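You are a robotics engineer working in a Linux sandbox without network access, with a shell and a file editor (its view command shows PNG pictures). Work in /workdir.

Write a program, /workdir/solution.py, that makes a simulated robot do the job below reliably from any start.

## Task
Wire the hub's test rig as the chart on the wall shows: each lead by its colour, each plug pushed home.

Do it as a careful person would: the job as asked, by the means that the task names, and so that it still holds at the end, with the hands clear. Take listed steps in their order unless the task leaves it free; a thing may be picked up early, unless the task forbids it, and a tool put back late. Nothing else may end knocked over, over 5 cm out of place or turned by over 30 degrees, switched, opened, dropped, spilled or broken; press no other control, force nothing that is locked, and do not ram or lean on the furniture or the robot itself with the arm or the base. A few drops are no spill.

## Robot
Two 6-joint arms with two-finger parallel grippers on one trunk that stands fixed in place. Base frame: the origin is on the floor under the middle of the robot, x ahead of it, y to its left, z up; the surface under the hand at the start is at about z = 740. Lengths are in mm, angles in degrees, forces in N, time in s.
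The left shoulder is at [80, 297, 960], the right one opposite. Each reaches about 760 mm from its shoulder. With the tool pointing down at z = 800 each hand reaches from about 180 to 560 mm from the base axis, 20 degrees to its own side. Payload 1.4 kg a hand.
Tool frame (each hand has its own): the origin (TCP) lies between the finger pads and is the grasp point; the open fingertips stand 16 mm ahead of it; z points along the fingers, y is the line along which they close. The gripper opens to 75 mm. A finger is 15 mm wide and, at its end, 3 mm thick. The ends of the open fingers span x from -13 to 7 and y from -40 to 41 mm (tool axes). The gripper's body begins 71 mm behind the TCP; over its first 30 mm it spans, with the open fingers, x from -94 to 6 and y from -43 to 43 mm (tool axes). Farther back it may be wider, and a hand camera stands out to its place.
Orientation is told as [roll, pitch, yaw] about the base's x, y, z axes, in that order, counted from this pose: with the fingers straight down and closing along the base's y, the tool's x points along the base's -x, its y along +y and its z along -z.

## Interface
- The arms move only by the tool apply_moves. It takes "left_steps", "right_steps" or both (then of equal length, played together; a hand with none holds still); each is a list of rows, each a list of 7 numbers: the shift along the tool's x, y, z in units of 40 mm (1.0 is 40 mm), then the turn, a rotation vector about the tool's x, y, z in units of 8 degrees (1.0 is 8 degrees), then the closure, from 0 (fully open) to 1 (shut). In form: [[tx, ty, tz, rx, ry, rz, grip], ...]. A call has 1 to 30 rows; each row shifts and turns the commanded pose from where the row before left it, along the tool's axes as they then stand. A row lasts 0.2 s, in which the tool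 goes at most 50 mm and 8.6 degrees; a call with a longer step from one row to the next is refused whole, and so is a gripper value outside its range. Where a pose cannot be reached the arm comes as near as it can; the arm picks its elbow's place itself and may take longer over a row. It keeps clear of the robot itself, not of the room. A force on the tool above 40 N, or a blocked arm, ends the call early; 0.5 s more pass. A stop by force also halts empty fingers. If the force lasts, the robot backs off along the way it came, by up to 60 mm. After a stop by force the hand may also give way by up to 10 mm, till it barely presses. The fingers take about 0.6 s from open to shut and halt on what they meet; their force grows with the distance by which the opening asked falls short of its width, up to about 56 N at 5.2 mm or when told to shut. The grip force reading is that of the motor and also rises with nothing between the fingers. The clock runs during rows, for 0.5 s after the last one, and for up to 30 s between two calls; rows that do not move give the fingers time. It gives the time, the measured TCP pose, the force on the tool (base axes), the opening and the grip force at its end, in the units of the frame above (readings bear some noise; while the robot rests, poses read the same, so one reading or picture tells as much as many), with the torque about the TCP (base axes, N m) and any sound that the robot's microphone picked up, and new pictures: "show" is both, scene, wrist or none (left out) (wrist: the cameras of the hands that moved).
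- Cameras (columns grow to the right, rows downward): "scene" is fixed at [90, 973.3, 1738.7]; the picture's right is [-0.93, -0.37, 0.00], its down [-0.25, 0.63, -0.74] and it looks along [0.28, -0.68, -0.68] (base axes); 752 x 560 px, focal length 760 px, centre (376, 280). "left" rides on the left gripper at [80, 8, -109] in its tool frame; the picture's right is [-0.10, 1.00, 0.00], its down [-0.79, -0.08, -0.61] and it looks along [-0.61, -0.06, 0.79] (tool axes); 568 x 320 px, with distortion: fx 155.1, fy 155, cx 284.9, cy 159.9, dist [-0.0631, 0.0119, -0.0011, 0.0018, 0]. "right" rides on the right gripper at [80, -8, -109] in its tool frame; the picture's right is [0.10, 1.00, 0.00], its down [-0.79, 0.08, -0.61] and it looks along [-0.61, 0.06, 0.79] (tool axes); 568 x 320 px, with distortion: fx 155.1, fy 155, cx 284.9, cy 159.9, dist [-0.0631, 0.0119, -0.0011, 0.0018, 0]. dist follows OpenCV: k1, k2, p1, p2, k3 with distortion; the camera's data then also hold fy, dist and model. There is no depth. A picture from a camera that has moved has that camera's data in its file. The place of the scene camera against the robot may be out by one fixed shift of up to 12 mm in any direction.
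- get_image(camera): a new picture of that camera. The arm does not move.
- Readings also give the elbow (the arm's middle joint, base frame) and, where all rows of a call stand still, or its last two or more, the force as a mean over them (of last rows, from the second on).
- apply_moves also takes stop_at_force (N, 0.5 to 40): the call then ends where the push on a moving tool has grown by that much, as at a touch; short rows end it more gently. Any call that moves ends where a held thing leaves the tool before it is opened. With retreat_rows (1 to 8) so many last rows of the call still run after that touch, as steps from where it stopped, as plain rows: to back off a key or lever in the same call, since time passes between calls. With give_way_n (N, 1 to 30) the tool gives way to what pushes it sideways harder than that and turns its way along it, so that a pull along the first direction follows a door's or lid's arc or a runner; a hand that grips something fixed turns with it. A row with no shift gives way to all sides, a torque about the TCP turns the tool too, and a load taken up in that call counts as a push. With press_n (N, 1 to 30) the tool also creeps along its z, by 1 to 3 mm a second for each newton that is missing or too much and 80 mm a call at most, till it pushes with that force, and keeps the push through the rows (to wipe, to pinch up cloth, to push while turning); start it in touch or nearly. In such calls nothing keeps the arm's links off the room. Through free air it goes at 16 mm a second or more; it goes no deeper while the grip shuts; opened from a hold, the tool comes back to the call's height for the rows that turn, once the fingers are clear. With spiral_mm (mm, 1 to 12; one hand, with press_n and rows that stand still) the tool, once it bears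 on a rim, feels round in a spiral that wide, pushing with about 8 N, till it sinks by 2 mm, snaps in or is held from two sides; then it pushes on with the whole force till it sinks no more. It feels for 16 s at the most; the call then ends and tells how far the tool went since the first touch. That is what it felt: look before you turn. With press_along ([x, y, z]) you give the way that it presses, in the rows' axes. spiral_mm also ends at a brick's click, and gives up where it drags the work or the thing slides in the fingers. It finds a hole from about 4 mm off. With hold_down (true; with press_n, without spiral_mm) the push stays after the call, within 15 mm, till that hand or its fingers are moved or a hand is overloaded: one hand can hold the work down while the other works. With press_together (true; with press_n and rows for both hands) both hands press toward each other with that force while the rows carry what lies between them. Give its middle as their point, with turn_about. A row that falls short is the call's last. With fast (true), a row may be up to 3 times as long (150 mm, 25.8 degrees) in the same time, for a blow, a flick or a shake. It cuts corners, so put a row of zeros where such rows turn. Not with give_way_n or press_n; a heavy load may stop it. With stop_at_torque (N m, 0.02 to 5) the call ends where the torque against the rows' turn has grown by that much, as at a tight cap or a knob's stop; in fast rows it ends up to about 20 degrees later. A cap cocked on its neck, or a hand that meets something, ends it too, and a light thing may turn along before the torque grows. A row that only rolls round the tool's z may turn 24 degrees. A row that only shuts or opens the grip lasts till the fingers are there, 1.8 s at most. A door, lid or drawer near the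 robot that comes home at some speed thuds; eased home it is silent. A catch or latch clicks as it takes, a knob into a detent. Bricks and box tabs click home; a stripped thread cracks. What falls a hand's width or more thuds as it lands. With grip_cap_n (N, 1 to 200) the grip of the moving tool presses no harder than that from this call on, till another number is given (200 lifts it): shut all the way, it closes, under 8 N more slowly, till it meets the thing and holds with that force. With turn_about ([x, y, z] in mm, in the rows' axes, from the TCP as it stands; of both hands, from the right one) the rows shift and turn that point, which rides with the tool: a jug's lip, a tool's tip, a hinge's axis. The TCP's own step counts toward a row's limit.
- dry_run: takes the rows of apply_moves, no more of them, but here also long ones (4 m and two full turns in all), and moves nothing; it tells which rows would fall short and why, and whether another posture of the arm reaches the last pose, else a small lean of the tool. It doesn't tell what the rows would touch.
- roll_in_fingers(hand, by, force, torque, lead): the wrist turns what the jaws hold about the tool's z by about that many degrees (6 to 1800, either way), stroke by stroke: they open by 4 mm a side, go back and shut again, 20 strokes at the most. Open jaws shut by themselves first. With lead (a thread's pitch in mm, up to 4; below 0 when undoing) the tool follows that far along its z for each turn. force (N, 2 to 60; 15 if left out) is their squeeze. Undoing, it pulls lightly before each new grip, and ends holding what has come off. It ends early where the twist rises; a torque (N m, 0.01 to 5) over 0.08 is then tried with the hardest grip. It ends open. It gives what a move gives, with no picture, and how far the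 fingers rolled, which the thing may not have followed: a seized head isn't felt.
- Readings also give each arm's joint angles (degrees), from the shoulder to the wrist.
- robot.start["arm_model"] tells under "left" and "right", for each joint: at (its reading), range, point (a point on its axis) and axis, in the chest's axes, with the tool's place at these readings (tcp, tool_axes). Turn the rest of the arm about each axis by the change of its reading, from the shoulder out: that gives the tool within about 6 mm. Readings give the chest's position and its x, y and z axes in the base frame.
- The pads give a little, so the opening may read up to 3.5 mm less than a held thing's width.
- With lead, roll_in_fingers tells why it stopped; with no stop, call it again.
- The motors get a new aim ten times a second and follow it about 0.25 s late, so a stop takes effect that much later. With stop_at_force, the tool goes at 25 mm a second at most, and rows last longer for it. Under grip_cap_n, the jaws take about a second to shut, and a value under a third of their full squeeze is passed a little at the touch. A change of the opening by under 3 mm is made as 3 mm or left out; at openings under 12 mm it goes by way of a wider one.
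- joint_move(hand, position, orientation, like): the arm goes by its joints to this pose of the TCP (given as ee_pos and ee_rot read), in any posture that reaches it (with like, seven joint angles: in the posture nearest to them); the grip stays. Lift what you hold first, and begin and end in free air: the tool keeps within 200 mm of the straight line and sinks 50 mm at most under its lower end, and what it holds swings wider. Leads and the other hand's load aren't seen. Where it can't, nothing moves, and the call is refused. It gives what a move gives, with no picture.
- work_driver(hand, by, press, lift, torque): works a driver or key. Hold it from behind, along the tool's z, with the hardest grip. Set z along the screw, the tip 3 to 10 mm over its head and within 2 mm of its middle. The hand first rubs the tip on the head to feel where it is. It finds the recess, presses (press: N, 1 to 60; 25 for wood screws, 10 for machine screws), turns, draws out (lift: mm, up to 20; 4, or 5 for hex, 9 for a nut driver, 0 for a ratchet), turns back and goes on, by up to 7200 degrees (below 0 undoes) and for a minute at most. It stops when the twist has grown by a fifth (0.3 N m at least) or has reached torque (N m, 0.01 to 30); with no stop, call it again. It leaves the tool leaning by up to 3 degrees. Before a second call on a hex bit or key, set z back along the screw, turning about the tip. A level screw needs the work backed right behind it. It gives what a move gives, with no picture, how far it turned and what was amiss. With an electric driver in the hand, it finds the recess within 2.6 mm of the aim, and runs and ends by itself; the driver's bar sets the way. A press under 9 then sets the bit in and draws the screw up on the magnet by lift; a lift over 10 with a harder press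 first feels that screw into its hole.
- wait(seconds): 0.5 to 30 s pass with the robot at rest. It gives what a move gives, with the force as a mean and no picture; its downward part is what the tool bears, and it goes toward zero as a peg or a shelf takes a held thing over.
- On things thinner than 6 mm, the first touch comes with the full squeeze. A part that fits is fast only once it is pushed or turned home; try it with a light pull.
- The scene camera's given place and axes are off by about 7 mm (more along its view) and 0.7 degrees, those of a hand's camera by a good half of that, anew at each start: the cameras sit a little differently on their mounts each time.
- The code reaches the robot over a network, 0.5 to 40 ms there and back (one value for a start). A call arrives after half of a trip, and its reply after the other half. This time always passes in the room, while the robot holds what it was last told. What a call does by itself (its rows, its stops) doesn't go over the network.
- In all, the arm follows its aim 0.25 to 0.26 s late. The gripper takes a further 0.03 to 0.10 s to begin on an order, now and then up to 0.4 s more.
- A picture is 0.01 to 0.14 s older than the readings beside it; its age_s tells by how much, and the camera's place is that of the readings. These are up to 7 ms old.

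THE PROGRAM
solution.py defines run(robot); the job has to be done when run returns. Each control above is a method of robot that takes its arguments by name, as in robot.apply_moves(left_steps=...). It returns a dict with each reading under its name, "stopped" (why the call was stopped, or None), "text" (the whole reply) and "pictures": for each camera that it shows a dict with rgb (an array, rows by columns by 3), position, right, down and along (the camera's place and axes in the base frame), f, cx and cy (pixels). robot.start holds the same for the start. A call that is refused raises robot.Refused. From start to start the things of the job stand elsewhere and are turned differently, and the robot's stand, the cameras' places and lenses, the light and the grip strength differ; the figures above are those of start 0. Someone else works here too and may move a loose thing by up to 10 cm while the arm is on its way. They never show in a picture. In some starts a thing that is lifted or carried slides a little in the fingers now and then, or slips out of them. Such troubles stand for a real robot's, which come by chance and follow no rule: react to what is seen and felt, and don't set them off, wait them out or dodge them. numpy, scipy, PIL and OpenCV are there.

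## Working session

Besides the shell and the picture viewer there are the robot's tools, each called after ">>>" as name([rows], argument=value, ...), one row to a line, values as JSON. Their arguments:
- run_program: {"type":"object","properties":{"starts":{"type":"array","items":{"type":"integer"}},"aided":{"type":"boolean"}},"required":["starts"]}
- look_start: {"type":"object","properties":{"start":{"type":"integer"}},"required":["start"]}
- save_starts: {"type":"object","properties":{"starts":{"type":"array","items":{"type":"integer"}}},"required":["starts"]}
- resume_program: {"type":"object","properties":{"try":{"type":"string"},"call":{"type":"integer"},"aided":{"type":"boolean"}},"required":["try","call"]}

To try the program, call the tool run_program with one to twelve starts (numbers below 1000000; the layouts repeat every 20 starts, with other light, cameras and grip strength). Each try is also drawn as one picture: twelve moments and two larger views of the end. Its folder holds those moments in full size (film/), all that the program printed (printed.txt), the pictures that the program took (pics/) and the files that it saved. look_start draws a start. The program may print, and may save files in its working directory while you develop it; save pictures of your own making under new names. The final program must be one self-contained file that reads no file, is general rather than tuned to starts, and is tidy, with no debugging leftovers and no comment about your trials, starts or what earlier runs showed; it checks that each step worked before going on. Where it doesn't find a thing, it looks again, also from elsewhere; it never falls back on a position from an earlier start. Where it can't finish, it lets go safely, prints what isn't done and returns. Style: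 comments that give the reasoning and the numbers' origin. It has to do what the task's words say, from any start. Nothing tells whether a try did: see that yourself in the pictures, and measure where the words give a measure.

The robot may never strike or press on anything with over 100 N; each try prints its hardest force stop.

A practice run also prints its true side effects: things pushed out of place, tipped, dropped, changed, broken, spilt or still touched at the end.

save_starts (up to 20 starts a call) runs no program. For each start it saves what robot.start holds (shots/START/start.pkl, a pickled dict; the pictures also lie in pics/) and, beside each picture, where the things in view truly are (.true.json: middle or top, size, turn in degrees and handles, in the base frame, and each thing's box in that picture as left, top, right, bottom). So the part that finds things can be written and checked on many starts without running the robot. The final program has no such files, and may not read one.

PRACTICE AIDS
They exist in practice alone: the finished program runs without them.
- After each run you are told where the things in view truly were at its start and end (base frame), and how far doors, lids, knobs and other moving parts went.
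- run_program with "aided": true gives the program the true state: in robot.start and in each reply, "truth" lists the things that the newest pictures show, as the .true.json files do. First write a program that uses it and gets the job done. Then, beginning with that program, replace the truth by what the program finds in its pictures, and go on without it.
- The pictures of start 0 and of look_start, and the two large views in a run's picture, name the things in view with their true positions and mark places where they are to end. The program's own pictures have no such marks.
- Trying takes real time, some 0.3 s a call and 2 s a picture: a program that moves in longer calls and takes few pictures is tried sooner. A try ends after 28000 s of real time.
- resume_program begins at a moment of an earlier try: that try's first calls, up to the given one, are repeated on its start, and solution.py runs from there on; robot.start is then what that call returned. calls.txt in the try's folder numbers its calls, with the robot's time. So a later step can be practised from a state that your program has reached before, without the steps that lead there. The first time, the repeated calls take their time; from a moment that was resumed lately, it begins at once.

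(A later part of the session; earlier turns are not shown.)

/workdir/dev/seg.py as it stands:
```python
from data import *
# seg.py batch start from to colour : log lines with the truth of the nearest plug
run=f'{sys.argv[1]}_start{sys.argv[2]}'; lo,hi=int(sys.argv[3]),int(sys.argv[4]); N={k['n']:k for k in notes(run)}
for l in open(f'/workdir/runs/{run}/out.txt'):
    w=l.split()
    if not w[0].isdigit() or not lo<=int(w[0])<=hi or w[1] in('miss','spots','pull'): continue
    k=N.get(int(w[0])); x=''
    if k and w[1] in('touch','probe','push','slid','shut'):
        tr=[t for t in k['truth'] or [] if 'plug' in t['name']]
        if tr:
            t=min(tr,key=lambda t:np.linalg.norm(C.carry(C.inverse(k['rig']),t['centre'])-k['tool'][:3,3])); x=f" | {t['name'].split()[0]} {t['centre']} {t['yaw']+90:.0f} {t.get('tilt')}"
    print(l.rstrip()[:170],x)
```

>>> run_program(starts=[0,6,7,9,11,13,16,18,19,2,8,17], aided=true)

```text
start 0: the program ran to its end; ended at 458 s after 411 calls; force stops 0; side effects: none; picture: runs/021_start0/film.png
truly, at the start (base frame, mm): black test lead middle [289.0, 411.0, 743.0]; black round plug middle [388.0, 429.0, 745.0], turned -90.0 degrees; black round plug middle [377.0, 388.0, 745.0], turned -89.0 degrees; orange test lead middle [282.0, 359.0, 744.0]; orange network plug middle [377.0, 343.0, 746.0], turned -110.0 degrees; orange network plug middle [363.0, 305.0, 746.0], turned -113.0 degrees; grey test lead middle [278.0, 231.0, 742.0]; grey wide plug middle [388.0, 227.0, 744.0], turned -103.0 degrees; grey narrow plug middle [378.0, 188.0, 743.0], turned -103.0 degrees; white test lead middle [353.0, 138.0, 742.0]; white round plug middle [448.0, 129.0, 745.0], turned -107.0 degrees; white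 round plug middle [437.0, 91.0, 745.0], turned -107.0 degrees; green test lead middle [252.0, 79.0, 742.0]; green wide plug middle [362.0, 73.0, 744.0], turned -103.0 degrees; green narrow plug middle [352.0, 35.0, 743.0], turned -103.0 degrees; red test lead middle [314.0, -99.0, 743.0]
truly, at the end (base frame, mm): black test lead middle [348.0, 353.0, 756.0]; black round plug middle [478.0, 341.0, 788.0], turned -90.0 degrees; black round plug middle [296.0, 245.0, 745.0], turned 179.0 degrees; orange test lead middle [388.0, 411.0, 763.0]; orange network plug middle [478.0, 438.0, 788.0], turned -94.0 degrees; orange network plug middle [480.0, 377.0, 788.0], turned -90.0 degrees; grey test lead middle [388.0, 206.0, 760.0]; grey wide plug middle [477.0, 305.0, 787.0], turned -89.0 degrees; grey narrow plug middle [476.0, 105.0, 788.0], turned -90.0 degrees; white test lead middle [290.0, 113.0, 742.0]; white round plug middle [371.0, 134.0, 745.0], turned -99.0 degrees; white round plug middle [394.0, 100.0, 745.0], turned -91.0 degrees; green test lead middle [249.0, 63.0, 742.0]; green wide plug middle [360.0, 71.0, 744.0], turned -90.0 degrees; green narrow plug middle [352.0, 35.0, 743.0], turned -103.0 degrees; red test lead middle [314.0, -99.0, 743.0]

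start 6: the program ran to its end; ended at 347 s after 304 calls; force stops 0; side effects: none; picture: runs/021_start6/film.png
truly, at the start (base frame, mm): black test lead middle [354.0, 292.0, 742.0]; black round plug middle [449.0, 305.0, 745.0], turned -95.0 degrees; black round plug middle [446.0, 265.0, 745.0], turned -95.0 degrees; orange test lead middle [329.0, 177.0, 742.0]; orange network plug middle [427.0, 183.0, 746.0], turned -99.0 degrees; orange network plug middle [421.0, 143.0, 746.0], turned -99.0 degrees; grey test lead middle [308.0, 78.0, 743.0]; grey wide plug middle [419.0, 97.0, 744.0], turned -93.0 degrees; grey narrow plug middle [412.0, 66.0, 744.0], turned -83.0 degrees; white test lead middle [390.0, 62.0, 742.0]; white round plug middle [488.0, 69.0, 745.0], turned -100.0 degrees; white round plug middle [479.0, 30.0, 745.0], turned -96.0 degrees; green test lead middle [327.0, -155.0, 742.0]; green wide plug middle [415.0, -87.0, 744.0], turned -62.0 degrees; green narrow plug middle [431.0, -123.0, 743.0], turned -66.0 degrees; red test lead middle [386.0, -206.0, 742.0]
truly, at the end (base frame, mm): black test lead middle [441.0, 149.0, 773.0]; black round plug middle [528.0, 191.0, 789.0], turned -91.0 degrees; black round plug middle [527.0, 91.0, 788.0], turned 90.0 degrees; orange test lead middle [437.0, 257.0, 768.0]; orange network plug middle [530.0, 287.0, 788.0], turned -90.0 degrees; orange network plug middle [530.0, 227.0, 788.0], turned -90.0 degrees; grey test lead middle [435.0, 54.0, 765.0]; grey wide plug middle [527.0, 155.0, 788.0], turned -90.0 degrees; grey narrow plug middle [526.0, -45.0, 788.0], turned -90.0 degrees; white test lead middle [389.0, 3.0, 745.0]; white round plug middle [458.0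, -59.0, 745.0], turned 58.0 degrees; white round plug middle [439.0, -72.0, 746.0], turned 27.0 degrees; green test lead middle [327.0, -155.0, 742.0]; green wide plug middle [415.0, -87.0, 744.0], turned -62.0 degrees; green narrow plug middle [431.0, -123.0, 743.0], turned -66.0 degrees; red test lead middle [386.0, -206.0, 742.0]

start 7: the program ran to its end; ended at 407 s after 364 calls; force stops 1, the hardest at 40 N; side effects: none; picture: runs/021_start7/film.png
truly, at the start (base frame, mm): black test lead middle [291.0, 172.0, 743.0]; black round plug middle [364.0, 233.0, 745.0], turned -62.0 degrees; black round plug middle [384.0, 199.0, 745.0], turned -62.0 degrees; orange test lead middle [287.0, 135.0, 743.0]; orange network plug middle [388.0, 132.0, 746.0], turned -98.0 degrees; orange network plug middle [370.0, 95.0, 746.0], turned -101.0 degrees; grey test lead middle [318.0, 0.0, 745.0]; grey wide plug middle [417.0, 43.0, 744.0], turned -81.0 degrees; grey narrow plug middle [429.0, 5.0, 744.0], turned -80.0 degrees; white test lead middle [327.0, -18.0, 743.0]; white round plug middle [417.0, -45.0, 745.0], turned -119.0 degrees; white round plug middle [403.0, -79.0, 745.0], turned -116.0 degrees; green test lead middle [315.0, -133.0, 742.0]; green wide plug middle [425.0, -125.0, 744.0], turned -97.0 degrees; green narrow plug middle [419.0, -165.0, 743.0], turned -97.0 degrees; red test lead middle [390.0, -209.0, 742.0]
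truly, at the end (base frame, mm): black test lead middle [443.0, 93.0, 771.0]; black round plug middle [528.0, 141.0, 788.0], turned 61.0 degrees; black round plug middle [528.0, 41.0, 788.0], turned 90.0 degrees; orange test lead middle [437.0, 206.0, 768.0]; orange network plug middle [529.0, 237.0, 788.0], turned -90.0 degrees; orange network plug middle [529.0, 177.0, 788.0], turned -90.0 degrees; grey test lead middle [435.0, 2.0, 766.0]; grey wide plug middle [527.0, 105.0, 788.0], turned -90.0 degrees; grey narrow plug middle [526.0, -95.0, 788.0], turned -90.0 degrees; white test lead middle [316.0, 4.0, 743.0]; white round plug middle [404.0, -32.0, 746.0], turned -135.0 degrees; white round plug middle [374.0, -77.0, 745.0], turned -127.0 degrees; green test lead middle [315.0, -133.0, 742.0]; green wide plug middle [425.0, -125.0, 744.0], turned -97.0 degrees; green narrow plug middle [419.0, -165.0, 743.0], turned -97.0 degrees; red test lead middle [390.0, -209.0, 742.0]

start 9: the program ran to its end; ended at 443 s after 383 calls; force stops 0; side effects: none; picture: runs/021_start9/film.png
truly, at the start (base frame, mm): black test lead middle [360.0, 204.0, 742.0]; black round plug middle [423.0, 276.0, 745.0], turned -54.0 degrees; black round plug middle [447.0, 243.0, 745.0], turned -54.0 degrees; orange test lead middle [318.0, 98.0, 743.0]; orange network plug middle [399.0, 153.0, 746.0], turned -69.0 degrees; orange network plug middle [414.0, 117.0, 746.0], turned -67.0 degrees; grey test lead middle [344.0, 70.0, 743.0]; grey wide plug middle [455.0, 79.0, 744.0], turned -91.0 degrees; grey narrow plug middle [447.0, 40.0, 743.0], turned -94.0 degrees; white test lead middle [330.0, -46.0, 744.0]; white round plug middle [419.0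, -8.0, 745.0], turned -75.0 degrees; white round plug middle [425.0, -50.0, 746.0], turned -87.0 degrees; green test lead middle [381.0, -77.0, 742.0]; green wide plug middle [491.0, -95.0, 744.0], turned -110.0 degrees; green narrow plug middle [475.0, -132.0, 743.0], turned -110.0 degrees; red test lead middle [347.0, -205.0, 742.0]
truly, at the end (base frame, mm): black test lead middle [450.0, 142.0, 805.0]; black round plug middle [528.0, 191.0, 788.0], turned -90.0 degrees; black round plug middle [528.0, 91.0, 788.0], turned -91.0 degrees; orange test lead middle [449.0, 225.0, 768.0]; orange network plug middle [529.0, 287.0, 788.0], turned -90.0 degrees; orange network plug middle [530.0, 227.0, 788.0], turned -90.0 degrees; grey test lead middle [448.0, 85.0, 771.0]; grey wide plug middle [528.0, 155.0, 788.0], turned -90.0 degrees; grey narrow plug middle [526.0, -45.0, 788.0], turned -90.0 degrees; white test lead middle [328.0, -56.0, 745.0]; white round plug middle [415.0, -29.0, 745.0], turned -81.0 degrees; white round plug middle [424.0, -51.0, 745.0], turned -84.0 degrees; green test lead middle [381.0, -77.0, 742.0]; green wide plug middle [491.0, -95.0, 744.0], turned -110.0 degrees; green narrow plug middle [475.0, -132.0, 743.0], turned -110.0 degrees; red test lead middle [347.0, -205.0, 742.0]

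start 11: the program ran to its end; ended at 438 s after 385 calls; force stops 1, the hardest at 40 N; side effects: none; picture: runs/021_start11/film.png
truly, at the start (base frame, mm): black test lead middle [293.0, 185.0, 744.0]; black round plug middle [360.0, 253.0, 745.0], turned 141.0 degrees; black round plug middle [367.0, 235.0, 746.0], turned 117.0 degrees; orange test lead middle [271.0, 156.0, 743.0]; orange network plug middle [357.0, 184.0, 746.0], turned -89.0 degrees; orange network plug middle [373.0, 156.0, 746.0], turned -84.0 degrees; grey test lead middle [297.0, 80.0, 742.0]; grey wide plug middle [404.0, 106.0, 744.0], turned -87.0 degrees; grey narrow plug middle [405.0, 66.0, 743.0], turned -87.0 degrees; white test lead middle [322.0, 9.0, 742.0]; white round plug middle [418.0, 9.0, 745.0], turned -102.0 degrees; white round plug middle [409.0, -30.0, 745.0], turned -102.0 degrees; green test lead middle [250.0, -135.0, 743.0]; green wide plug middle [344.0, -77.0, 744.0], turned -69.0 degrees; green narrow plug middle [357.0, -114.0, 743.0], turned -69.0 degrees; red test lead middle [261.0, -150.0, 744.0]
truly, at the end (base frame, mm): black test lead middle [401.0, 137.0, 771.0]; black round plug middle [478.0, 91.0, 788.0], turned -90.0 degrees; black round plug middle [478.0, 191.0, 788.0], turned -89.0 degrees; orange test lead middle [387.0, 257.0, 768.0]; orange network plug middle [480.0, 287.0, 788.0], turned -90.0 degrees; orange network plug middle [480.0, 227.0, 788.0], turned -90.0 degrees; grey test lead middle [384.0, 59.0, 766.0]; grey wide plug middle [477.0, 155.0, 788.0], turned -90.0 degrees; grey narrow plug middle [476.0, -45.0, 788.0], turned -90.0 degrees; white test lead middle [320.0, -36.0, 745.0];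 white round plug middle [417.0, -53.0, 745.0], turned -107.0 degrees; white round plug middle [400.0, -79.0, 747.0], turned -107.0 degrees; green test lead middle [250.0, -135.0, 743.0]; green wide plug middle [344.0, -77.0, 744.0], turned -69.0 degrees; green narrow plug middle [357.0, -114.0, 743.0], turned -69.0 degrees; red test lead middle [261.0, -150.0, 744.0]

start 13: the program ran to its end; ended at 474 s after 398 calls; force stops 0; side effects: none; picture: runs/021_start13/film.png
truly, at the start (base frame, mm): black test lead middle [311.0, 242.0, 746.0]; black round plug middle [346.0, 325.0, 745.0], turned 160.0 degrees; black round plug middle [386.0, 300.0, 745.0], turned 125.0 degrees; orange test lead middle [339.0, 246.0, 753.0]; orange network plug middle [432.0, 252.0, 747.0], turned -102.0 degrees; orange network plug middle [432.0, 217.0, 747.0], turned -25.0 degrees; grey test lead middle [313.0, 176.0, 743.0]; grey wide plug middle [420.0, 151.0, 744.0], turned -113.0 degrees; grey narrow plug middle [405.0, 115.0, 743.0], turned -114.0 degrees; white test lead middle [300.0, 22.0, 742.0]; white round plug middle [394.0, 40.0, 745.0], turned -91.0 degrees; white round plug middle [393.0, 0.0, 745.0], turned -91.0 degrees; green test lead middle [381.0, -99.0, 742.0]; green wide plug middle [469.0, -32.0, 744.0], turned -61.0 degrees; green narrow plug middle [486.0, -68.0, 743.0], turned -64.0 degrees; red test lead middle [379.0, -135.0, 743.0]
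truly, at the end (base frame, mm): black test lead middle [452.0, 184.0, 778.0]; black round plug middle [527.0, 241.0, 788.0], turned 89.0 degrees; black round plug middle [528.0, 141.0, 788.0], turned 90.0 degrees; orange test lead middle [450.0, 292.0, 757.0]; orange network plug middle [529.0, 337.0, 788.0], turned 90.0 degrees; orange network plug middle [529.0, 278.0, 787.0], turned 88.0 degrees; grey test lead middle [458.0, 112.0, 774.0]; grey wide plug middle [527.0, 205.0, 788.0], turned 90.0 degrees; grey narrow plug middle [526.0, 6.0, 788.0], turned 88.0 degrees; white test lead middle [300.0, 22.0, 742.0]; white round plug middle [394.0, 40.0, 745.0], turned -91.0 degrees; white round plug middle [393.0, 0.0, 745.0], turned -91.0 degrees; green test lead middle [381.0, -99.0, 742.0]; green wide plug middle [469.0, -32.0, 744.0], turned -61.0 degrees; green narrow plug middle [486.0, -68.0, 743.0], turned -64.0 degrees; red test lead middle [379.0, -135.0, 743.0]

start 16: the program ran to its end; ended at 390 s after 332 calls; force stops 0; side effects: none; picture: runs/021_start16/film.png
truly, at the start (base frame, mm): black test lead middle [256.0, 178.0, 742.0]; black round plug middle [349.0, 200.0, 745.0], turned -89.0 degrees; black round plug middle [350.0, 160.0, 745.0], turned -89.0 degrees; orange test lead middle [248.0, 51.0, 742.0]; orange network plug middle [345.0, 63.0, 746.0], turned -95.0 degrees; orange network plug middle [342.0, 24.0, 746.0], turned -95.0 degrees; grey test lead middle [316.0, -27.0, 743.0]; grey wide plug middle [413.0, 25.0, 744.0], turned -69.0 degrees; grey narrow plug middle [412.0, 16.0, 752.0], turned -55.0 degrees; white test lead middle [387.0, -49.0, 743.0]; white round plug middle [486.0, -68.0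, 745.0], turned -106.0 degrees; white round plug middle [461.0, -100.0, 745.0], turned -111.0 degrees; green test lead middle [301.0, -130.0, 742.0]; green wide plug middle [411.0, -132.0, 744.0], turned -102.0 degrees; green narrow plug middle [402.0, -171.0, 743.0], turned -102.0 degrees; red test lead middle [298.0, -292.0, 742.0]
truly, at the end (base frame, mm): black test lead middle [441.0, 86.0, 774.0]; black round plug middle [528.0, 141.0, 788.0], turned -90.0 degrees; black round plug middle [528.0, 41.0, 788.0], turned -90.0 degrees; orange test lead middle [437.0, 207.0, 769.0]; orange network plug middle [530.0, 237.0, 788.0], turned -90.0 degrees; orange network plug middle [530.0, 177.0, 788.0], turned -90.0 degrees; grey test lead middle [435.0, 5.0, 765.0]; grey wide plug middle [528.0, 105.0, 788.0], turned -90.0 degrees; grey narrow plug middle [526.0, -95.0, 788.0], turned -90.0 degrees; white test lead middle [358.0, 1.0, 744.0]; white round plug middle [415.0, -72.0, 745.0], turned -156.0 degrees; white round plug middle [401.0, -84.0, 745.0], turned -141.0 degrees; green test lead middle [301.0, -130.0, 742.0]; green wide plug middle [411.0, -132.0, 744.0], turned -102.0 degrees; green narrow plug middle [402.0, -171.0, 743.0], turned -102.0 degrees; red test lead middle [298.0, -292.0, 742.0]

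start 18: the program ran to its end; ended at 485 s after 424 calls; force stops 0; side effects: none; picture: runs/021_start18/film.png
truly, at the start (base frame, mm): black test lead middle [358.0, 403.0, 742.0]; black round plug middle [447.0, 439.0, 745.0], turned -80.0 degrees; black round plug middle [454.0, 400.0, 745.0], turned -80.0 degrees; orange test lead middle [358.0, 266.0, 742.0]; orange network plug middle [437.0, 323.0, 746.0], turned -66.0 degrees; orange network plug middle [453.0, 287.0, 746.0], turned -66.0 degrees; grey test lead middle [288.0, 177.0, 742.0]; grey wide plug middle [389.0, 223.0, 744.0], turned -76.0 degrees; grey narrow plug middle [397.0, 184.0, 743.0], turned -76.0 degrees; white test lead middle [394.0, 102.0, 743.0]; white round plug middle [469.0, 162.0, 745.0], turned -63.0 degrees; white round plug middle [488.0, 126.0, 745.0], turned -64.0 degrees; green test lead middle [326.0, 105.0, 746.0]; green wide plug middle [430.0, 68.0, 745.0], turned -117.0 degrees; green narrow plug middle [405.0, 28.0, 743.0], turned -125.0 degrees; red test lead middle [345.0, -105.0, 742.0]
truly, at the end (base frame, mm): black test lead middle [419.0, 324.0, 753.0]; black round plug middle [364.0, 219.0, 749.0], turned -175.0 degrees; black round plug middle [528.0, 341.0, 788.0], turned -90.0 degrees; orange test lead middle [438.0, 409.0, 765.0]; orange network plug middle [529.0, 437.0, 788.0], turned -90.0 degrees; orange network plug middle [529.0, 377.0, 788.0], turned -90.0 degrees; grey test lead middle [435.0, 204.0, 765.0]; grey wide plug middle [527.0, 305.0, 788.0], turned -90.0 degrees; grey narrow plug middle [526.0, 105.0, 788.0], turned -90.0 degrees; white test lead middle [365.0, 68.0, 743.0]; white round plug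 middle [460.0, 97.0, 745.0], turned -78.0 degrees; white round plug middle [453.0, 71.0, 745.0], turned -72.0 degrees; green test lead middle [305.0, 88.0, 744.0]; green wide plug middle [402.0, 33.0, 745.0], turned -126.0 degrees; green narrow plug middle [386.0, 24.0, 743.0], turned -118.0 degrees; red test lead middle [345.0, -105.0, 742.0]

start 19: the program ran to its end; ended at 433 s after 381 calls; force stops 0; side effects: none; picture: runs/021_start19/film.png
truly, at the start (base frame, mm): black test lead middle [404.0, 271.0, 743.0]; black round plug middle [483.0, 326.0, 745.0], turned -67.0 degrees; black round plug middle [499.0, 289.0, 745.0], turned -66.0 degrees; orange test lead middle [369.0, 249.0, 743.0]; orange network plug middle [465.0, 231.0, 746.0], turned -115.0 degrees; orange network plug middle [449.0, 194.0, 746.0], turned -110.0 degrees; grey test lead middle [279.0, 67.0, 742.0]; grey wide plug middle [370.0, 129.0, 744.0], turned -66.0 degrees; grey narrow plug middle [385.0, 92.0, 743.0], turned -66.0 degrees; white test lead middle [410.0, 90.0, 742.0]; white round plug middle [495.0, 130.0, 745.0], turned -111.0 degrees; white round plug middle [481.0, 93.0, 745.0], turned -111.0 degrees; green test lead middle [304.0, -97.0, 742.0]; green wide plug middle [392.0, -31.0, 744.0], turned -63.0 degrees; green narrow plug middle [409.0, -67.0, 743.0], turned -64.0 degrees; red test lead middle [373.0, -80.0, 744.0]
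truly, at the end (base frame, mm): black test lead middle [441.0, 190.0, 795.0]; black round plug middle [528.0, 241.0, 788.0], turned -89.0 degrees; black round plug middle [528.0, 141.0, 788.0], turned -90.0 degrees; orange test lead middle [437.0, 307.0, 769.0]; orange network plug middle [529.0, 337.0, 788.0], turned -90.0 degrees; orange network plug middle [530.0, 277.0, 788.0], turned -90.0 degrees; grey test lead middle [435.0, 107.0, 766.0]; grey wide plug middle [528.0, 205.0, 788.0], turned -90.0 degrees; grey narrow plug middle [526.0, 5.0, 788.0], turned -90.0 degrees; white test lead middle [445.0, 174.0, 743.0]; white round plug middle [485.0, 259.0, 745.0], turned -70.0 degrees; white round plug middle [481.0, 234.0, 746.0], turned -57.0 degrees; green test lead middle [304.0, -97.0, 742.0]; green wide plug middle [392.0, -31.0, 744.0], turned -63.0 degrees; green narrow plug middle [409.0, -67.0, 743.0], turned -64.0 degrees; red test lead middle [373.0, -80.0, 744.0]

start 2: the program ran to its end; ended at 391 s after 335 calls; force stops 0; side effects: none; picture: runs/021_start2/film.png
truly, at the start (base frame, mm): black test lead middle [264.0, 164.0, 742.0]; black round plug middle [342.0, 221.0, 745.0], turned -66.0 degrees; black round plug middle [358.0, 185.0, 745.0], turned -66.0 degrees; orange test lead middle [363.0, 92.0, 742.0]; orange network plug middle [446.0, 144.0, 746.0], turned -70.0 degrees; orange network plug middle [460.0, 106.0, 746.0], turned -70.0 degrees; grey test lead middle [306.0, 20.0, 743.0]; grey wide plug middle [414.0, 41.0, 744.0], turned -89.0 degrees; grey narrow plug middle [413.0, 1.0, 744.0], turned -90.0 degrees; white test lead middle [384.0, 5.0, 742.0]; white round plug middle [480.0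, 7.0, 745.0], turned -101.0 degrees; white round plug middle [473.0, -32.0, 745.0], turned -101.0 degrees; green test lead middle [359.0, -171.0, 742.0]; green wide plug middle [462.0, -125.0, 744.0], turned -75.0 degrees; green narrow plug middle [466.0, -166.0, 743.0], turned -74.0 degrees; red test lead middle [306.0, -232.0, 742.0]
truly, at the end (base frame, mm): black test lead middle [439.0, 91.0, 768.0]; black round plug middle [528.0, 141.0, 788.0], turned -91.0 degrees; black round plug middle [528.0, 41.0, 788.0], turned -91.0 degrees; orange test lead middle [437.0, 207.0, 769.0]; orange network plug middle [530.0, 237.0, 788.0], turned -90.0 degrees; orange network plug middle [529.0, 177.0, 788.0], turned -90.0 degrees; grey test lead middle [435.0, 9.0, 763.0]; grey wide plug middle [528.0, 105.0, 788.0], turned -90.0 degrees; grey narrow plug middle [526.0, -95.0, 788.0], turned -90.0 degrees; white test lead middle [382.0, 18.0, 742.0]; white round plug middle [469.0, 119.0, 745.0], turned -54.0 degrees; white round plug middle [432.0, -107.0, 745.0], turned -145.0 degrees; green test lead middle [359.0, -172.0, 742.0]; green wide plug middle [462.0, -127.0, 744.0], turned -73.0 degrees; green narrow plug middle [466.0, -166.0, 743.0], turned -74.0 degrees; red test lead middle [306.0, -232.0, 742.0]

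start 8: the program ran to its end; ended at 423 s after 381 calls; force stops 1, the hardest at 40 N; side effects: none; picture: runs/021_start8/film.png
truly, at the start (base frame, mm): black test lead middle [357.0, 243.0, 742.0]; black round plug middle [452.0, 262.0, 745.0], turned -90.0 degrees; black round plug middle [449.0, 222.0, 745.0], turned -90.0 degrees; orange test lead middle [258.0, 224.0, 744.0]; orange network plug middle [354.0, 212.0, 748.0], turned -110.0 degrees; orange network plug middle [345.0, 184.0, 746.0], turned -101.0 degrees; grey test lead middle [337.0, 134.0, 742.0]; grey wide plug middle [447.0, 144.0, 744.0], turned -96.0 degrees; grey narrow plug middle [441.0, 104.0, 743.0], turned -96.0 degrees; white test lead middle [347.0, 21.0, 742.0]; white round plug middle [443.0, 28.0, 745.0], turned -98.0 degrees; white round plug middle [438.0, -12.0, 745.0], turned -98.0 degrees; green test lead middle [290.0, -67.0, 742.0]; green wide plug middle [400.0, -57.0, 744.0], turned -95.0 degrees; green narrow plug middle [395.0, -97.0, 743.0], turned -95.0 degrees; red test lead middle [252.0, -211.0, 745.0]
truly, at the end (base frame, mm): black test lead middle [389.0, 191.0, 767.0]; black round plug middle [478.0, 241.0, 788.0], turned -90.0 degrees; black round plug middle [478.0, 141.0, 788.0], turned -90.0 degrees; orange test lead middle [387.0, 307.0, 769.0]; orange network plug middle [480.0, 337.0, 788.0], turned -90.0 degrees; orange network plug middle [479.0, 277.0, 788.0], turned -90.0 degrees; grey test lead middle [385.0, 105.0, 761.0]; grey wide plug middle [477.0, 205.0, 787.0], turned -90.0 degrees; grey narrow plug middle [476.0, 5.0, 788.0], turned -90.0 degrees; white test lead middle [309.0, -9.0, 742.0]; white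 round plug middle [391.0, 22.0, 745.0], turned -90.0 degrees; white round plug middle [410.0, -10.0, 745.0], turned -84.0 degrees; green test lead middle [289.0, -70.0, 742.0]; green wide plug middle [400.0, -57.0, 744.0], turned -95.0 degrees; green narrow plug middle [395.0, -97.0, 743.0], turned -95.0 degrees; red test lead middle [252.0, -211.0, 745.0]

start 17: the program ran to its end; ended at 375 s after 337 calls; force stops 0; side effects: none; picture: runs/021_start17/film.png
truly, at the start (base frame, mm): black test lead middle [291.0, 236.0, 742.0]; black round plug middle [385.0, 255.0, 745.0], turned -91.0 degrees; black round plug middle [384.0, 215.0, 745.0], turned -91.0 degrees; orange test lead middle [332.0, 163.0, 742.0]; orange network plug middle [435.0, 179.0, 746.0], turned -88.0 degrees; orange network plug middle [418.0, 131.0, 746.0], turned -92.0 degrees; grey test lead middle [327.0, 98.0, 742.0]; grey wide plug middle [437.0, 94.0, 744.0], turned -101.0 degrees; grey narrow plug middle [428.0, 55.0, 743.0], turned -106.0 degrees; white test lead middle [398.0, 28.0, 742.0]; white round plug middle [490.0, -3.0, 745.0], turned -122.0 degrees; white round plug middle [469.0, -37.0, 745.0], turned -121.0 degrees; green test lead middle [313.0, -117.0, 742.0]; green wide plug middle [419.0, -87.0, 744.0], turned -84.0 degrees; green narrow plug middle [422.0, -127.0, 743.0], turned -84.0 degrees; red test lead middle [405.0, -155.0, 742.0]
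truly, at the end (base frame, mm): black test lead middle [438.0, 140.0, 770.0]; black round plug middle [528.0, 191.0, 788.0], turned -90.0 degrees; black round plug middle [528.0, 91.0, 788.0], turned -90.0 degrees; orange test lead middle [437.0, 257.0, 768.0]; orange network plug middle [529.0, 287.0, 788.0], turned -90.0 degrees; orange network plug middle [530.0, 227.0, 788.0], turned -90.0 degrees; grey test lead middle [435.0, 55.0, 764.0]; grey wide plug middle [528.0, 155.0, 788.0], turned -90.0 degrees; grey narrow plug middle [526.0, -45.0, 788.0], turned -90.0 degrees; white test lead middle [390.0, -17.0, 742.0]; white round plug middle [478.0, -60.0, 745.0], turned -124.0 degrees; white round plug middle [455.0, -82.0, 745.0], turned -119.0 degrees; green test lead middle [308.0, -119.0, 742.0]; green wide plug middle [410.0, -88.0, 744.0], turned -84.0 degrees; green narrow plug middle [422.0, -127.0, 743.0], turned -84.0 degrees; red test lead middle [405.0, -155.0, 742.0]
```

```bash
cd /workdir; cp -r src old/src021; python3 dev/story.py 021 0 6 7 9 11 13 16 18 19 2 8 17
```

```text
== 0
39 netLAN/ (-103,-98,-20) L g12.9 tpP! DONE@60
61 pcLAN (-120,-133,-72) L g12.8 tpP! DONE@85
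83 sup5V/ (-30,-312,-17) ROOM:grey37 L[-13/25] c0.9 g8.7 >(-106,-326,-17)
98 pcUSB/ (-90,-214,-13) L g15.0 tpP! DONE@124
120 hubHOST (-98,-258,-47)
124 sup5V/ (-93,-321,-17) ROOM:grey4 L[-44/25] c1.2 g1.4 >(-127,-314,-17)
139 hubHOST (-99,-258,-48) L g11.1 tpP! DONE@169
165 sup12V/ (-51,-18,138)
169 LIFT (-13.20 25 True 4.32 [-55.74 -16.51 148.02]) (5 6) g2.6 NOGRASP
193 pc12V (-38,-24,-34)
197 LIFT (-152 25 False 1.84 [-171.64   17.63   49.61]) (27) g0.0 LAND ([-110. -130.    0.]) [-244.91 -177.54  -30.28]
229 pc12V (-32,-30,-39)
233 LIFT (-152 25 False 2.12 [-166.06   26.87   24.15]) (27) g0.9 LAND ([-110. -138.    0.]) [-249.62 -176.32  -21.  ]
259 pc12V/ (-112,-176,3) L c1.4 g8.5 t tpP! DONE@300
288 sup12V (-91,-216,-80) L[-80/25] c1.4 g1.4 >(-116,-140,-80)
301 sup12V (-122,-165,-96) L[-13/25] c1.0 g8.7 >(-80,-124,-20)
314 sup12V (-63,-164,-57) L[-44/25] c1.2 g1.7 >(-85,-130,-57)
327 sup12V (-67,-166,-62) L c1.2 HIGH
337 sup12V (-64,-169,-62) L[-56/25] c1.2 g0.3 >(-89,-125,-62)
350 sup12V (-87,-161,-73) L~ g8.3h3 >(-80,-244,-20)^
367 PULL pc12VTrue8.70 w6 tpP! DONE@434 END 5 454.40
== 6
39 netLAN/ (-103,-105,-8) L g13.0 tpP! DONE@62
63 pcLAN (-107,-146,-65) L g12.8 tpP! DONE@88
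85 sup5V/ (-40,-220,-10) ROOM:grey75 L[-13/25] c0.9 g8.5 >(-71,-371,-6)
102 sup5V/ (-37,-216,9) ROOM:grey85 L c1.0 g8.5 >(-78,-328,9)
115 hubHOST/ (-115,-248,20) R g11.2 tpP! DONE@150
139 pcUSB (-109,-185,38) L g14.8 t tpP! DONE@182
166 sup12V/ (-82,-23,-5)
168 LIFT (-116 25 False 1.17 [-194.27   27.58   -4.72]) (5 19) g0.0 LAND ([-110.07 -137.67   -0.06] [-110.    -98.      0.06]) [-228.74  -96.56  -24.87]
194 sup12V/ (-101,-115,1) L g8.6 tpP! DONE@234
218 PULL sup12VTrue8.60 w6 w11 tpP! DONE@270
250 pc12V (-210,-57,95) L[-13/25r] c0.9~ g8.6h4 >(-95,-96,55)
265 pc12V (-98,-95,49) L~ g8.6 tpP! DONE@323 END 6 343.60
== 7
39 netLAN/ (-141,-107,-8) L g12.8 tpP! DONE@60
62 pcLAN (-157,-157,-71) L g12.8 tpPPP <87  the force on the tool>P <90  the arm was blocked (>P FAIL(g12.8) w6 w11 >(-80,-60,0)^
101 pcLAN (-64,-79,-17) L g12.8 t tpP! DONE@139
133 sup5V/ (-112,-289,-29) ROOM:grey25 R[-13/25] c0.9 g8.6 >(-155,-296,-29)
147 hubHOST/ (-99,-230,8) R g11.0 t tpP! DONE@206
189 pcUSB (-109,-188,20) L g14.8 tpP! DONE@236
215 sup12V/ (-123,-16,26)
217 LIFT (-140 -5 False 0.96 [-253.43  -67.02   26.36]) (24 18) g2.2 LAND ([-120.   -146.      2.53] [-129.    -83.14   -2.53]) [-258.12 -139.88  -32.  ]
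245 sup12V/ (-122,-139,4) L g8.3 tpP! DONE@294
273 PULL sup12VTrue8.60 w6 w11 t tpP! DONE@337
314 pc12V (-203,-79,110) L[-13/25r] c0.9 g8.4 >(-95,-96,55)
327 pc12V (-96,-90,60) L g8.3 tpP! DONE@383 END 6 403.80
== 9
39 netLAN/ (-131,-130,22) L g12.7 tpP! DONE@63
65 pcLAN (-93,-174,-57) L g12.7h3 >(-65,-104,-20)
80 pcLAN (-63,-104,-23) L g13.0 tpPP!L DONE@109
106 sup5V/ (-109,-291,15) ROOM:grey14 L[-13/25] c1.1 g8.4 >(-113,-312,15)
119 hubHOST/ (-113,-230,-69) R[-13/-5] c1.2 g11.2 >(-110,-276,-20)
144 pcUSB/ (-75,-221,-81) L g14.9 tpP! DONE@190
170 hubHOST (-133,-223,-60) R[-13/10] c1.0 g11.2 >(-80,-293,-20)
183 hubHOST (-102,-285,-63) R[-13/25] c1.0 g11.2 >(-65,-320,-20)
196 hubHOST (-88,-302,-59) R[-13/25] c0.9 g11.2 >(-65,-260,-20)
209 hubHOST (-75,-264,-44) R g11.2 tpP! DONE@275
251 pc12V (-106,-4,32)
253 LIFT (-188 25 True 0.61 [-232.39 -120.12  131.25]) (27) g0.9 LAND ([-130. -138.    0.]) [-299.79 -162.72  -30.28]
293 pc12V/ (-224,-134,-24) L[-13/10] c1.4 g8.7 >(-155,-96,-20)
310 sup12V/ (-210,-191,-12) L[-13/10] c1.1 g8.7 >(-125,-148,-12)
323 sup12V/ (-125,-142,8) L g8.7 tpP! DONE@392
346 pc12V (-156,-70,65) L g8.4 tpP! DONE@419 END 6 439.30
== 11
39 netLAN/ (-122,-103,2) L[-13/25] c1.1 g13.0 >(-65,-9,2)
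52 netLAN/ (-66,-8,4) L g12.6 tpP! DONE@72
74 pcLAN (-101,-142,-49) L <81  the force on the tool> g13.8
87 pcLAN (-101,-143,-50) L c1.4 g12.8 tpP! DONE@111
108 sup5V/ (-60,-281,-13) ROOM:grey13 L[-13/25] c0.9 g8.3 >(-78,-369,-12)
121 sup5V/ (-60,-280,-4) ROOM:grey50 L[-13/25] c0.9 g8.3 >(-57,-343,-4)
134 hubHOST/ (-72,-220,3) R g11.2 tpP! DONE@173
163 pcUSB (-74,-176,44) L g14.7 tpP! DONE@201
195 pc12V (-109,-32,12)
199 LIFT (-92 -5 False 1.24 [-199.8   -47.82   11.69]) (27) g1.3 LAND ([-110. -138.    0.]) [-200.46 -134.86  -32.  ]
227 pc12V/ (-119,-127,26)
231 LIFT (-92 -5 False 1.26 [-202.13 -132.72    5.79]) (27 27) g1.3 LAND ([-106.32  -83.48   32.74] [-110.   -138.    -32.74]) [-187.27  -98.19  -32.  ]
257 sup12V/ (-114,-120,-28) L g8.3 t tpP! DONE@307
292 pc12V (-157,-113,139) L[-13/25r] c0.9~ g8.3 >(-95,-96,55)
307 pc12V (-105,-97,94) L[-13/25r] c0.9~ g8.3 >(-65,-84,55)
322 pc12V (-74,-88,75) L~ g8.8 tp tp tpPPPP!L DONE@415 END 6 435.20
== 13
39 netLAN/ (-98,-86,-3) L g11.0 >(-65,-16,-3)
52 netLAN/ (-64,-13,23) L g12.7 tpP! DONE@77
78 PULL netLANTrue13.00 w6 tpPP!L DONE@116
110 pcLAN (-221,-146,-115) L[-56/25r] c1.3~ g1.2 >(-65,-75,-55)
123 pcLAN (-55,-72,-45) L g12.7 tpP! DONE@159
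143 hubHOST/ (-146,-172,-47) L g5.8 >(-80,-242,-20)
156 hubHOST/ (-77,-240,-27) L g11.3 tpP! DONE@202
184 pcUSB (-25,-171,66) L[-68/40] c1.3 HIGH
194 pcUSB (-20,-178,55) L[-44/40] c1.3 g1.4 >(-65,-132,20)
209 pcUSB (-84,-110,85) L g14.6 tpP! DONE@263
235 sup12V/ (-134,-124,-91) L g2.4
245 sup12V/ (-132,-91,-83)
247 LIFT (-104 25 True 1.03 [-121.38 -142.13  106.94]) (5 24) g1.7 LAND ([-111.54  -86.2    86.5 ] [-110.  -138.   -86.5]) [-111.82  -40.99  -30.28]
283 pc12V (-108,-132,-85) L g8.4 tpPP!L DONE@365
315 sup12V (-31,-134,-62) L[-56/40] c1.5 g1.2 >(-39,-116,-62)
330 sup12V (-31,-121,-64) L[-56/40] c2.2 HIGH
342 sup12V (-27,-122,-60) L[-56/40] c3.1 g0.0 >(-80,-132,-20)
359 sup12V (-62,-134,-63) L g8.6 tpP! DONE@449 END 6 470.40
== 16
39 netLAN/ (-185,-174,-4) L[-13/25] c0.9 g13.0 >(-80,-104,-4)
54 netLAN/ (-81,-105,-6) L g12.8 t tpP! DONE@81
84 pcLAN (-178,-201,-97) L g12.8 tpP! DONE@110
108 sup5V/ (-42,-308,-16) ROOM:grey35 R[-13/25] c0.9 g8.5 >(-120,-316,-16)
125 pcUSB (-116,-207,26) L~ g11.2h9 >(-80,-265,20)
151 pcUSB/ (-116,-199,21) L g14.8 tpP! DONE@200
176 hubHOST (-47,-285,-27) R g11.0 tpP! DONE@227
198 sup12V/ (-177,-77,0) L[-13/25] c1.0 g8.2 >(-95,-135,0)
213 sup12V/ (-96,-134,1)
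215 LIFT (-176 25 True 0.76 [-274.98 -151.1   107.17]) (27 27) g0.0 LAND ([ -99.36 -124.14    1.21] [-170.    -10.     41.17]) [-280.39 -134.51  -30.28]
247 sup12V/ (-172,-112,10) L[-13/25] c1.1 g8.5 >(-125,-146,10)
260 sup12V/ (-124,-148,9) L g8.5 tpP! DONE@318
281 pc12V (-181,-65,99) L[-44/25r] c1.2 g3.8 >(-95,-96,55)
294 pc12V (-97,-94,59) L g8.5 tpP! DONE@365 END 6 386.30
== 18
39 netLAN/ (-94,-109,25) L g12.7 tpP! DONE@62
64 pcLAN (-77,-146,-53) L g12.7 tpP! DONE@86
86 sup5V/ (-60,-269,27) ROOM:grey30 L[-13/25] c0.9 g8.6 >(-78,-361,26)
99 sup5V/ (-80,-284,30) ROOM:grey34 L[-13/25] c0.9 g8.5 >(-71,-333,30)
122 hubHOST (-129,-250,14) L g11.2 tpP! DONE@152
147 pcUSB (-138,-196,67) L g14.8 tpP! DONE@177
169 sup12V/ (-75,-35,10)
171 LIFT (-128 25 False 1.00 [-200.43  -57.63   13.39]) (22 20) g1.0 LAND ([-110.   -138.     -1.26] [-109.16  -99.79    1.26]) [-236.43 -134.51  -21.  ]
197 pc12V/ (-117,-127,-11) L g8.5 tpP! DONE@227
228 sup12V (-104,-187,-110) L[-68/25] c1.3 g2.3 >(-88,-129,-110)
251 sup12V (-92,-130,-133) L[-44/25r] c1.8~ HIGH
263 sup12V (-92,-142,-132) L[-13/25r] c0.9~ g8.7 >(-80,-232,-85)^
278 sup12V (-82,-227,-99) L~ g8.8 t tpPPP FAIL(g8.6) w6 >(-65,-196,0)^
323 sup12V (-78,-209,-53) L g8.6 tp tp tpPPPPP FAIL(g8.6) w6 w11 w16 w22 >(-65,-268,0)^
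382 PULL pc12VTrue8.60 w6 tpP! DONE@461 END 5 481.40
== 19
39 netLAN/ (-66,-111,-26) L g12.9 t tpP! DONE@66
69 pcLAN (-80,-148,-49) L g12.9 tpP! DONE@89
90 hub5V/ (-48,-249,-21) ROOM:grey80 L c1.0 g8.2 >(-64,-100,-21)
107 hub5V/ (-44,-253,-59) ROOM:grey91 L c1.0 g8.2 >(-92,-141,-35)
122 hubHOST/ (-155,-196,50) L[-44/25] c1.2~ g0.7 >(-80,-263,20)
147 hubHOST/ (-74,-263,11) L g11.2 t tpP! DONE@190
178 pcUSB (-174,-160,72) L[-56/25] c1.2 g0.8 >(-65,-156,20)
195 pcUSB (-112,-121,89) L[-68/25] c1.3 g1.6 >(-125,-148,89)
210 pcUSB (-130,-145,91) L[-13/25r] c1.0 g14.8 >(-110,-84,55)
223 pcUSB (-118,-84,99) L[-13/25r] c1.2 g14.8 >(-65,-228,55)
236 pcUSB (-63,-224,57) L g14.8 tpP! DONE@294
271 pc12V (-39,-47,-6)
273 LIFT (-188 25 False 0.62 [-210.99  -24.59  -83.93]) (27) g2.3 LAND ([-110.  -98.    0.]) [-284.79  -87.07  -30.28]
305 pc12V (-175,-126,9) L[-13/25] c1.1 g8.6 >(-110,-96,9)
320 sup12V/ (-113,-97,11) L g8.6 tpP! DONE@379
341 pc12V (-197,-24,81) L g8.6 tpP! DONE@409 END 6 429.30
== 2
39 netLAN/ (-85,-89,21) L g12.7 t tpP! DONE@66
66 pcLAN (-69,-128,-49) L g13.0 tpP! DONE@92
89 sup5V/ (-48,-232,-11) ROOM:grey62 R[-13/25] c0.9 g8.4 >(-106,-356,-11)
107 sup5V (-46,-231,-2) ROOM:grey91 R[-13/25] c1.0 g8.4 >(-78,-133,-2)
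121 hubHOST/ (-113,-237,-1) R g11.3 t tp tpP! DONE@178
162 PULL hubHOSTTrue11.00 w6 tp tpP! DONE@218
199 pcUSB (-195,-214,58)
203 sup5V/ (-80,-132,41) ROOM:grey7 L[-13/25] c1.2 g8.4 >(-57,-111,35)
216 pcUSB (-189,-199,65) L[-13/10] c1.2 g14.9 >(-110,-120,20)
229 pcUSB (-112,-112,41) L g14.6 tpP! DONE@287
255 sup12V/ (-170,-46,24) L g8.4 tpP! DONE@319
286 pc12V (-201,-19,102) L[-13/25r] c1.1 g8.4 >(-95,-89,55)^
299 pc12V (-94,-86,60) L g8.4 tpP! DONE@366 END 6 387.60
== 8
39 netLAN/ (-126,-129,-20) L~ <45 reach> g12.8h3 >(-80,-58,-19)
55 netLAN/ (-78,-58,-14) L g12.8 tpP! DONE@80
77 pcLAN (-147,-159,-53) L <82  the force on the tool> g13.9
88 pcLAN (-152,-156,-63) L c1.4 g12.8 tpP! DONE@121
112 sup5V/ (-34,-311,-8) ROOM:grey34 L[-13/25] c0.9 g8.4 >(-99,-325,-8)
125 hubHOST/ (-36,-234,-5)
129 sup12V/ (-19,-118,-8)
133 sup5V/ (-87,-318,-3) ROOM:grey5 L[-13/25] c1.1 g8.4 >(-106,-318,-3)
146 sup12V/ (-20,-118,-9)
150 hubHOST/ (-35,-234,-4)
154 sup5V/ (-91,-308,2) ROOM:grey10 L[-13/25] c1.2 g8.4 >(-99,-322,2)
167 hubHOST/ (-35,-235,-5)
171 sup5V/ (-90,-316,-1) ROOM:grey5 L[-13/25] c1.1 g8.4 >(-99,-323,-1)
184 hubHOST/ (-35,-234,-5) L g11.0 t tpP! DONE@233
219 PULL hubHOSTTrue11.00 w6 w11 tpP! DONE@280
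270 pcUSB (-221,-211,82) L[-13/25r] c0.9 g14.8 >(-80,-141,55)
283 pcUSB (-82,-143,53) L g14.8 tpP! DONE@330
305 sup12V/ (-19,-118,-8) L[-44/25] c1.2 g1.4 >(-95,-128,-8)
322 sup12V/ (-97,-146,-41) L g8.4 tpP! DONE@374
344 pc12V (-51,-75,37) L g8.7 tpP! DONE@398 END 6 419.20
== 17
39 netLAN/ (-95,-108,2) L g12.9 tpP! DONE@58
60 pcLAN (-109,-158,-51) L g12.9 tpP! DONE@83
82 sup5V/ (-40,-297,-32) ROOM:grey11 L[-13/25] c0.9 g8.6 >(-78,-373,-32)
95 sup5V/ (-38,-296,-22) ROOM:grey50 L[-13/25] c0.9 g8.2 >(-50,-352,-22)
108 hubHOST/ (-99,-235,-16) R g11.3 t tp tpP! DONE@155
150 PULL hubHOSTTrue10.90 w6 w11 tpP! DONE@191
182 pcUSB (-203,-202,77) L[-13/-5] c1.0 g14.8 >(-110,-132,20)
195 pcUSB (-112,-126,61) L g14.8 tp tpP! DONE@243
224 sup12V/ (-143,-72,-1)
226 LIFT (-92 10 False 1.14 [-234.73  -70.22   -1.21]) (19 18) g1.6 LAND ([-110.   -138.     -1.21] [-109.73  -98.67   -1.43]) [-204.73 -135.69  -30.57]
262 sup12V (-100,-147,-26) L c0.6~ g0.0
276 pc12V/ (-91,-136,-26) L g8.6 tpP! DONE@326
299 sup12V (-116,-173,-31) L g8.6 tpP! DONE@351 END 6 372.10
```

```bash
cd /workdir && cat dev/gm.py dev/full.py; python3 dev/seg.py 021 18 278 382
```

```text
from data import *
# gm.py batch colour cols start:n ... : the map of the hover views that end at call n, and one colour's share
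ims=[]
for a in sys.argv[4:]:
    s,n=a.split(':'); n=int(n); V=views(f'{sys.argv[1]}_start{s}',['hover','search'],n-3,n)
    B=C.Bench().add(V); m=B.total[...,:3]/(B.weight[...,None]+1e-9); im=np.clip(np.exp(m)*140,0,255).astype(np.uint8)
    c=int(np.clip(50-np.mean([v.tool[1,3] for v in V]),120,795-120))
    if sys.argv[2]!='-':
        sh=np.repeat((B.share(sys.argv[2])*255).astype(np.uint8)[...,None],3,2); ims.append(label(np.vstack([im[:200,c-120:c+120],sh[:200,c-120:c+120]]),a))
    else: ims.append(label(im[:220,c-120:c+120],a))
save('a',grid(ims,int(sys.argv[3])))
from data import *
# full.py batch scale cols start:n[:tag] ... : whole hand pictures, upright
sc=float(sys.argv[2]); ims=[]
for a in sys.argv[4:]:
    s,n,*t=a.split(':'); run=f'{sys.argv[1]}_start{s}'
    if '-' in n: V=views(run,t[0].split(',') if t else None,*map(int,n.split('-')))
    else: V=views(run,t[0].split(',') if t else None,int(n),int(n)+30)[:1]
    ims+=[label(cv2.resize(np.clip(v.rgb*150/np.percentile(v.grey,80),0,255)[::-1,::-1][70:,70:-70],None,fx=sc,fy=sc,interpolation=cv2.INTER_CUBIC),f'{s}:{v.n} {v.tag}') for v in V]
save('a',grid(ims,int(sys.argv[3])))
278 SIGHT supply 12 V (([ -82.49 -226.83  -98.54] 6.05 25)) truth ((round (458.00 223.00 749.00) 267.00 72) (round (526.00 340.00 789.00) 1.00 87)) 
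278 free [-0.41 -0.04  3.53] 1.91 0.01 6.00 
278 GRASP left (-13.20 40.00 False) 0.00 askew 
282 down [ 0.25  0.76 -0.19] [-0.2   1.01 -2.43] [ 0.3 -0.2  1.2] 
283 light 8.80 
286 shut True 8.80 0.50  | black [460.0, 223.0, 748.0] 263 74
286 TRY supply_12_V round 0 
290 short 0.86 -1.25 
290 slid [ 0.   -0.04  0.51  0.    1.12 -0.26] 0.35  | black [511.0, 239.0, 789.0] -3 71
294 touch [0.89 0.13 2.02] rot [1.01 0.96 0.3 ] F [-4.8  0.3  5.7] 8.80  | black [519.0, 241.0, 793.0] -2 76
302 short 0.04 -1.24 
307 touch [ 0.65  1.18 -0.72] rot [1.11 1.69 0.41] F [-6.1  0.5  1.1] 8.80  | black [519.0, 242.0, 791.0] -2 75
309 probe [1.95 0.5  0.7 ] rot [1.28 1.38 0.35] F [-4.2 -0.2  6.5] 8.80  | black [521.0, 241.0, 792.0] -2 75
311 push [3.03 0.17 1.59] rot [ 0.46  1.59 -0.02] F [-7.5  0.3  3.5] 8.60  | black [522.0, 241.0, 793.0] -2 76
313 push [4.13 0.11 1.59] rot [ 0.18 -3.33  0.02] F [-8.3 -0.1  5. ] 8.60  | black [522.0, 241.0, 791.0] -2 81
315 push [2.36 0.16 1.54] rot [ 1.63  8.22 -0.29] F [-4.1 -0.6  1.4] 8.60  | black [521.0, 241.0, 796.0] -4 70
315 FAILED supply 12 V 6 8.60 
316 withdraw 6 [ 0.61 -0.85 -1.25] 8.60 
316 ASIDE [ -65. -196.    0.] False True 
323 SIGHT supply 12 V (([ -78.42 -208.73  -52.59] 6.30 21)) truth ((round (454.00 237.00 748.00) -52.00 74) (round (526.00 340.00 789.00) 1.00 88)) 
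323 free [-0.03 -0.    2.45] 1.38 0.00 7.14 
323 GRASP left (-13.20 40.00 False) 0.09 
327 down [ 0.05  0.59 -0.15] [-0.95 -0.07 -2.28] [-1.7  0.4  3.2] 
328 light 9.50 
331 shut True 8.60 0.42  | black [455.0, 237.0, 749.0] -60 73
331 TRY supply_12_V round 0 
335 short -0.52 -1.50 
335 slid [-0.59 -0.79  1.37 -0.01 -5.68  0.79] 2.16  | black [512.0, 239.0, 787.0] -9 70
339 touch [-0.83  0.24 -0.12] rot [1.03 1.43 0.45] F [-3.9 -0.6  2.6] 8.60  | black [519.0, 241.0, 791.0] -8 72
341 probe [-0.93  0.2  -0.35] rot [1.11 1.7  0.4 ] F [-2.1  1.1  1.6] 8.60  | black [519.0, 241.0, 791.0] -8 72
348 touch [-0.88  1.24 -2.67] rot [1.12 0.3  0.53] F [-1.6 -0.9  1.1] 8.60  | black [519.0, 242.0, 788.0] -7 73
350 probe [-0.95  1.2  -3.09] rot [1.19 0.27 0.43] F [2.  0.3 2.1] 8.60  | black [519.0, 242.0, 788.0] -7 73
354 short -0.81 -1.90 
357 touch [ 0.75 -0.65  2.  ] rot [ 0.79  3.52 -0.47] F [-4.5  0.   1.2] 8.60  | black [521.0, 241.0, 794.0] -10 70
359 probe [ 1.36 -0.2   3.72] rot [ 0.92  3.31 -0.53] F [-2.1 -0.8  5.2] 8.60  | black [522.0, 241.0, 795.0] -10 70
361 push [ 1.65 -0.18  3.66] rot [ 0.3  -1.42 -0.46] F [-5.7  0.1  6.4] 8.60  | black [522.0, 241.0, 794.0] -7 74
363 push [ 2.58 -0.16  3.63] rot [ 0.15 -7.89 -0.38] F [-4.4  0.6  4.7] 8.60  | black [522.0, 241.0, 791.0] -5 81
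365 push [ 2.91 -0.22  3.21] rot [ 0.77  3.29 -0.8 ] F [-5.1 -0.5  2.7] 8.60  | black [523.0, 241.0, 795.0] -10 70
367 push [ 5.66 -0.23  3.52] rot [ -0.27 -12.79  -0.6 ] F [-4.8  0.5  6.8] 8.60  | black [526.0, 241.0, 789.0] -3 86
369 push [ 6.35 -0.17  0.82] rot [ 1.   -3.14 -0.63] F [ 0.1  0.  -2.1] 8.60  | black [526.0, 241.0, 791.0] -5 81
369 FAILED supply 12 V 6 8.60 
370 withdraw 6 [25.84 -2.82 -0.66] 8.60 
371 withdraw 11 [24.93 -2.62 -1.15] 8.60 
372 withdraw 16 [24.13 -3.01 -0.67] 8.60 
373 withdraw 22 [ 0.47 -2.22  0.87] 8.60 
373 ASIDE [ -65. -268.    0.] False True 
380 down [-0.52  0.66  0.08] [ 1.    0.39 -2.81] [ 0.6 -0.1  2.4] 
382 PULL computer 12 V True 8.60 
```

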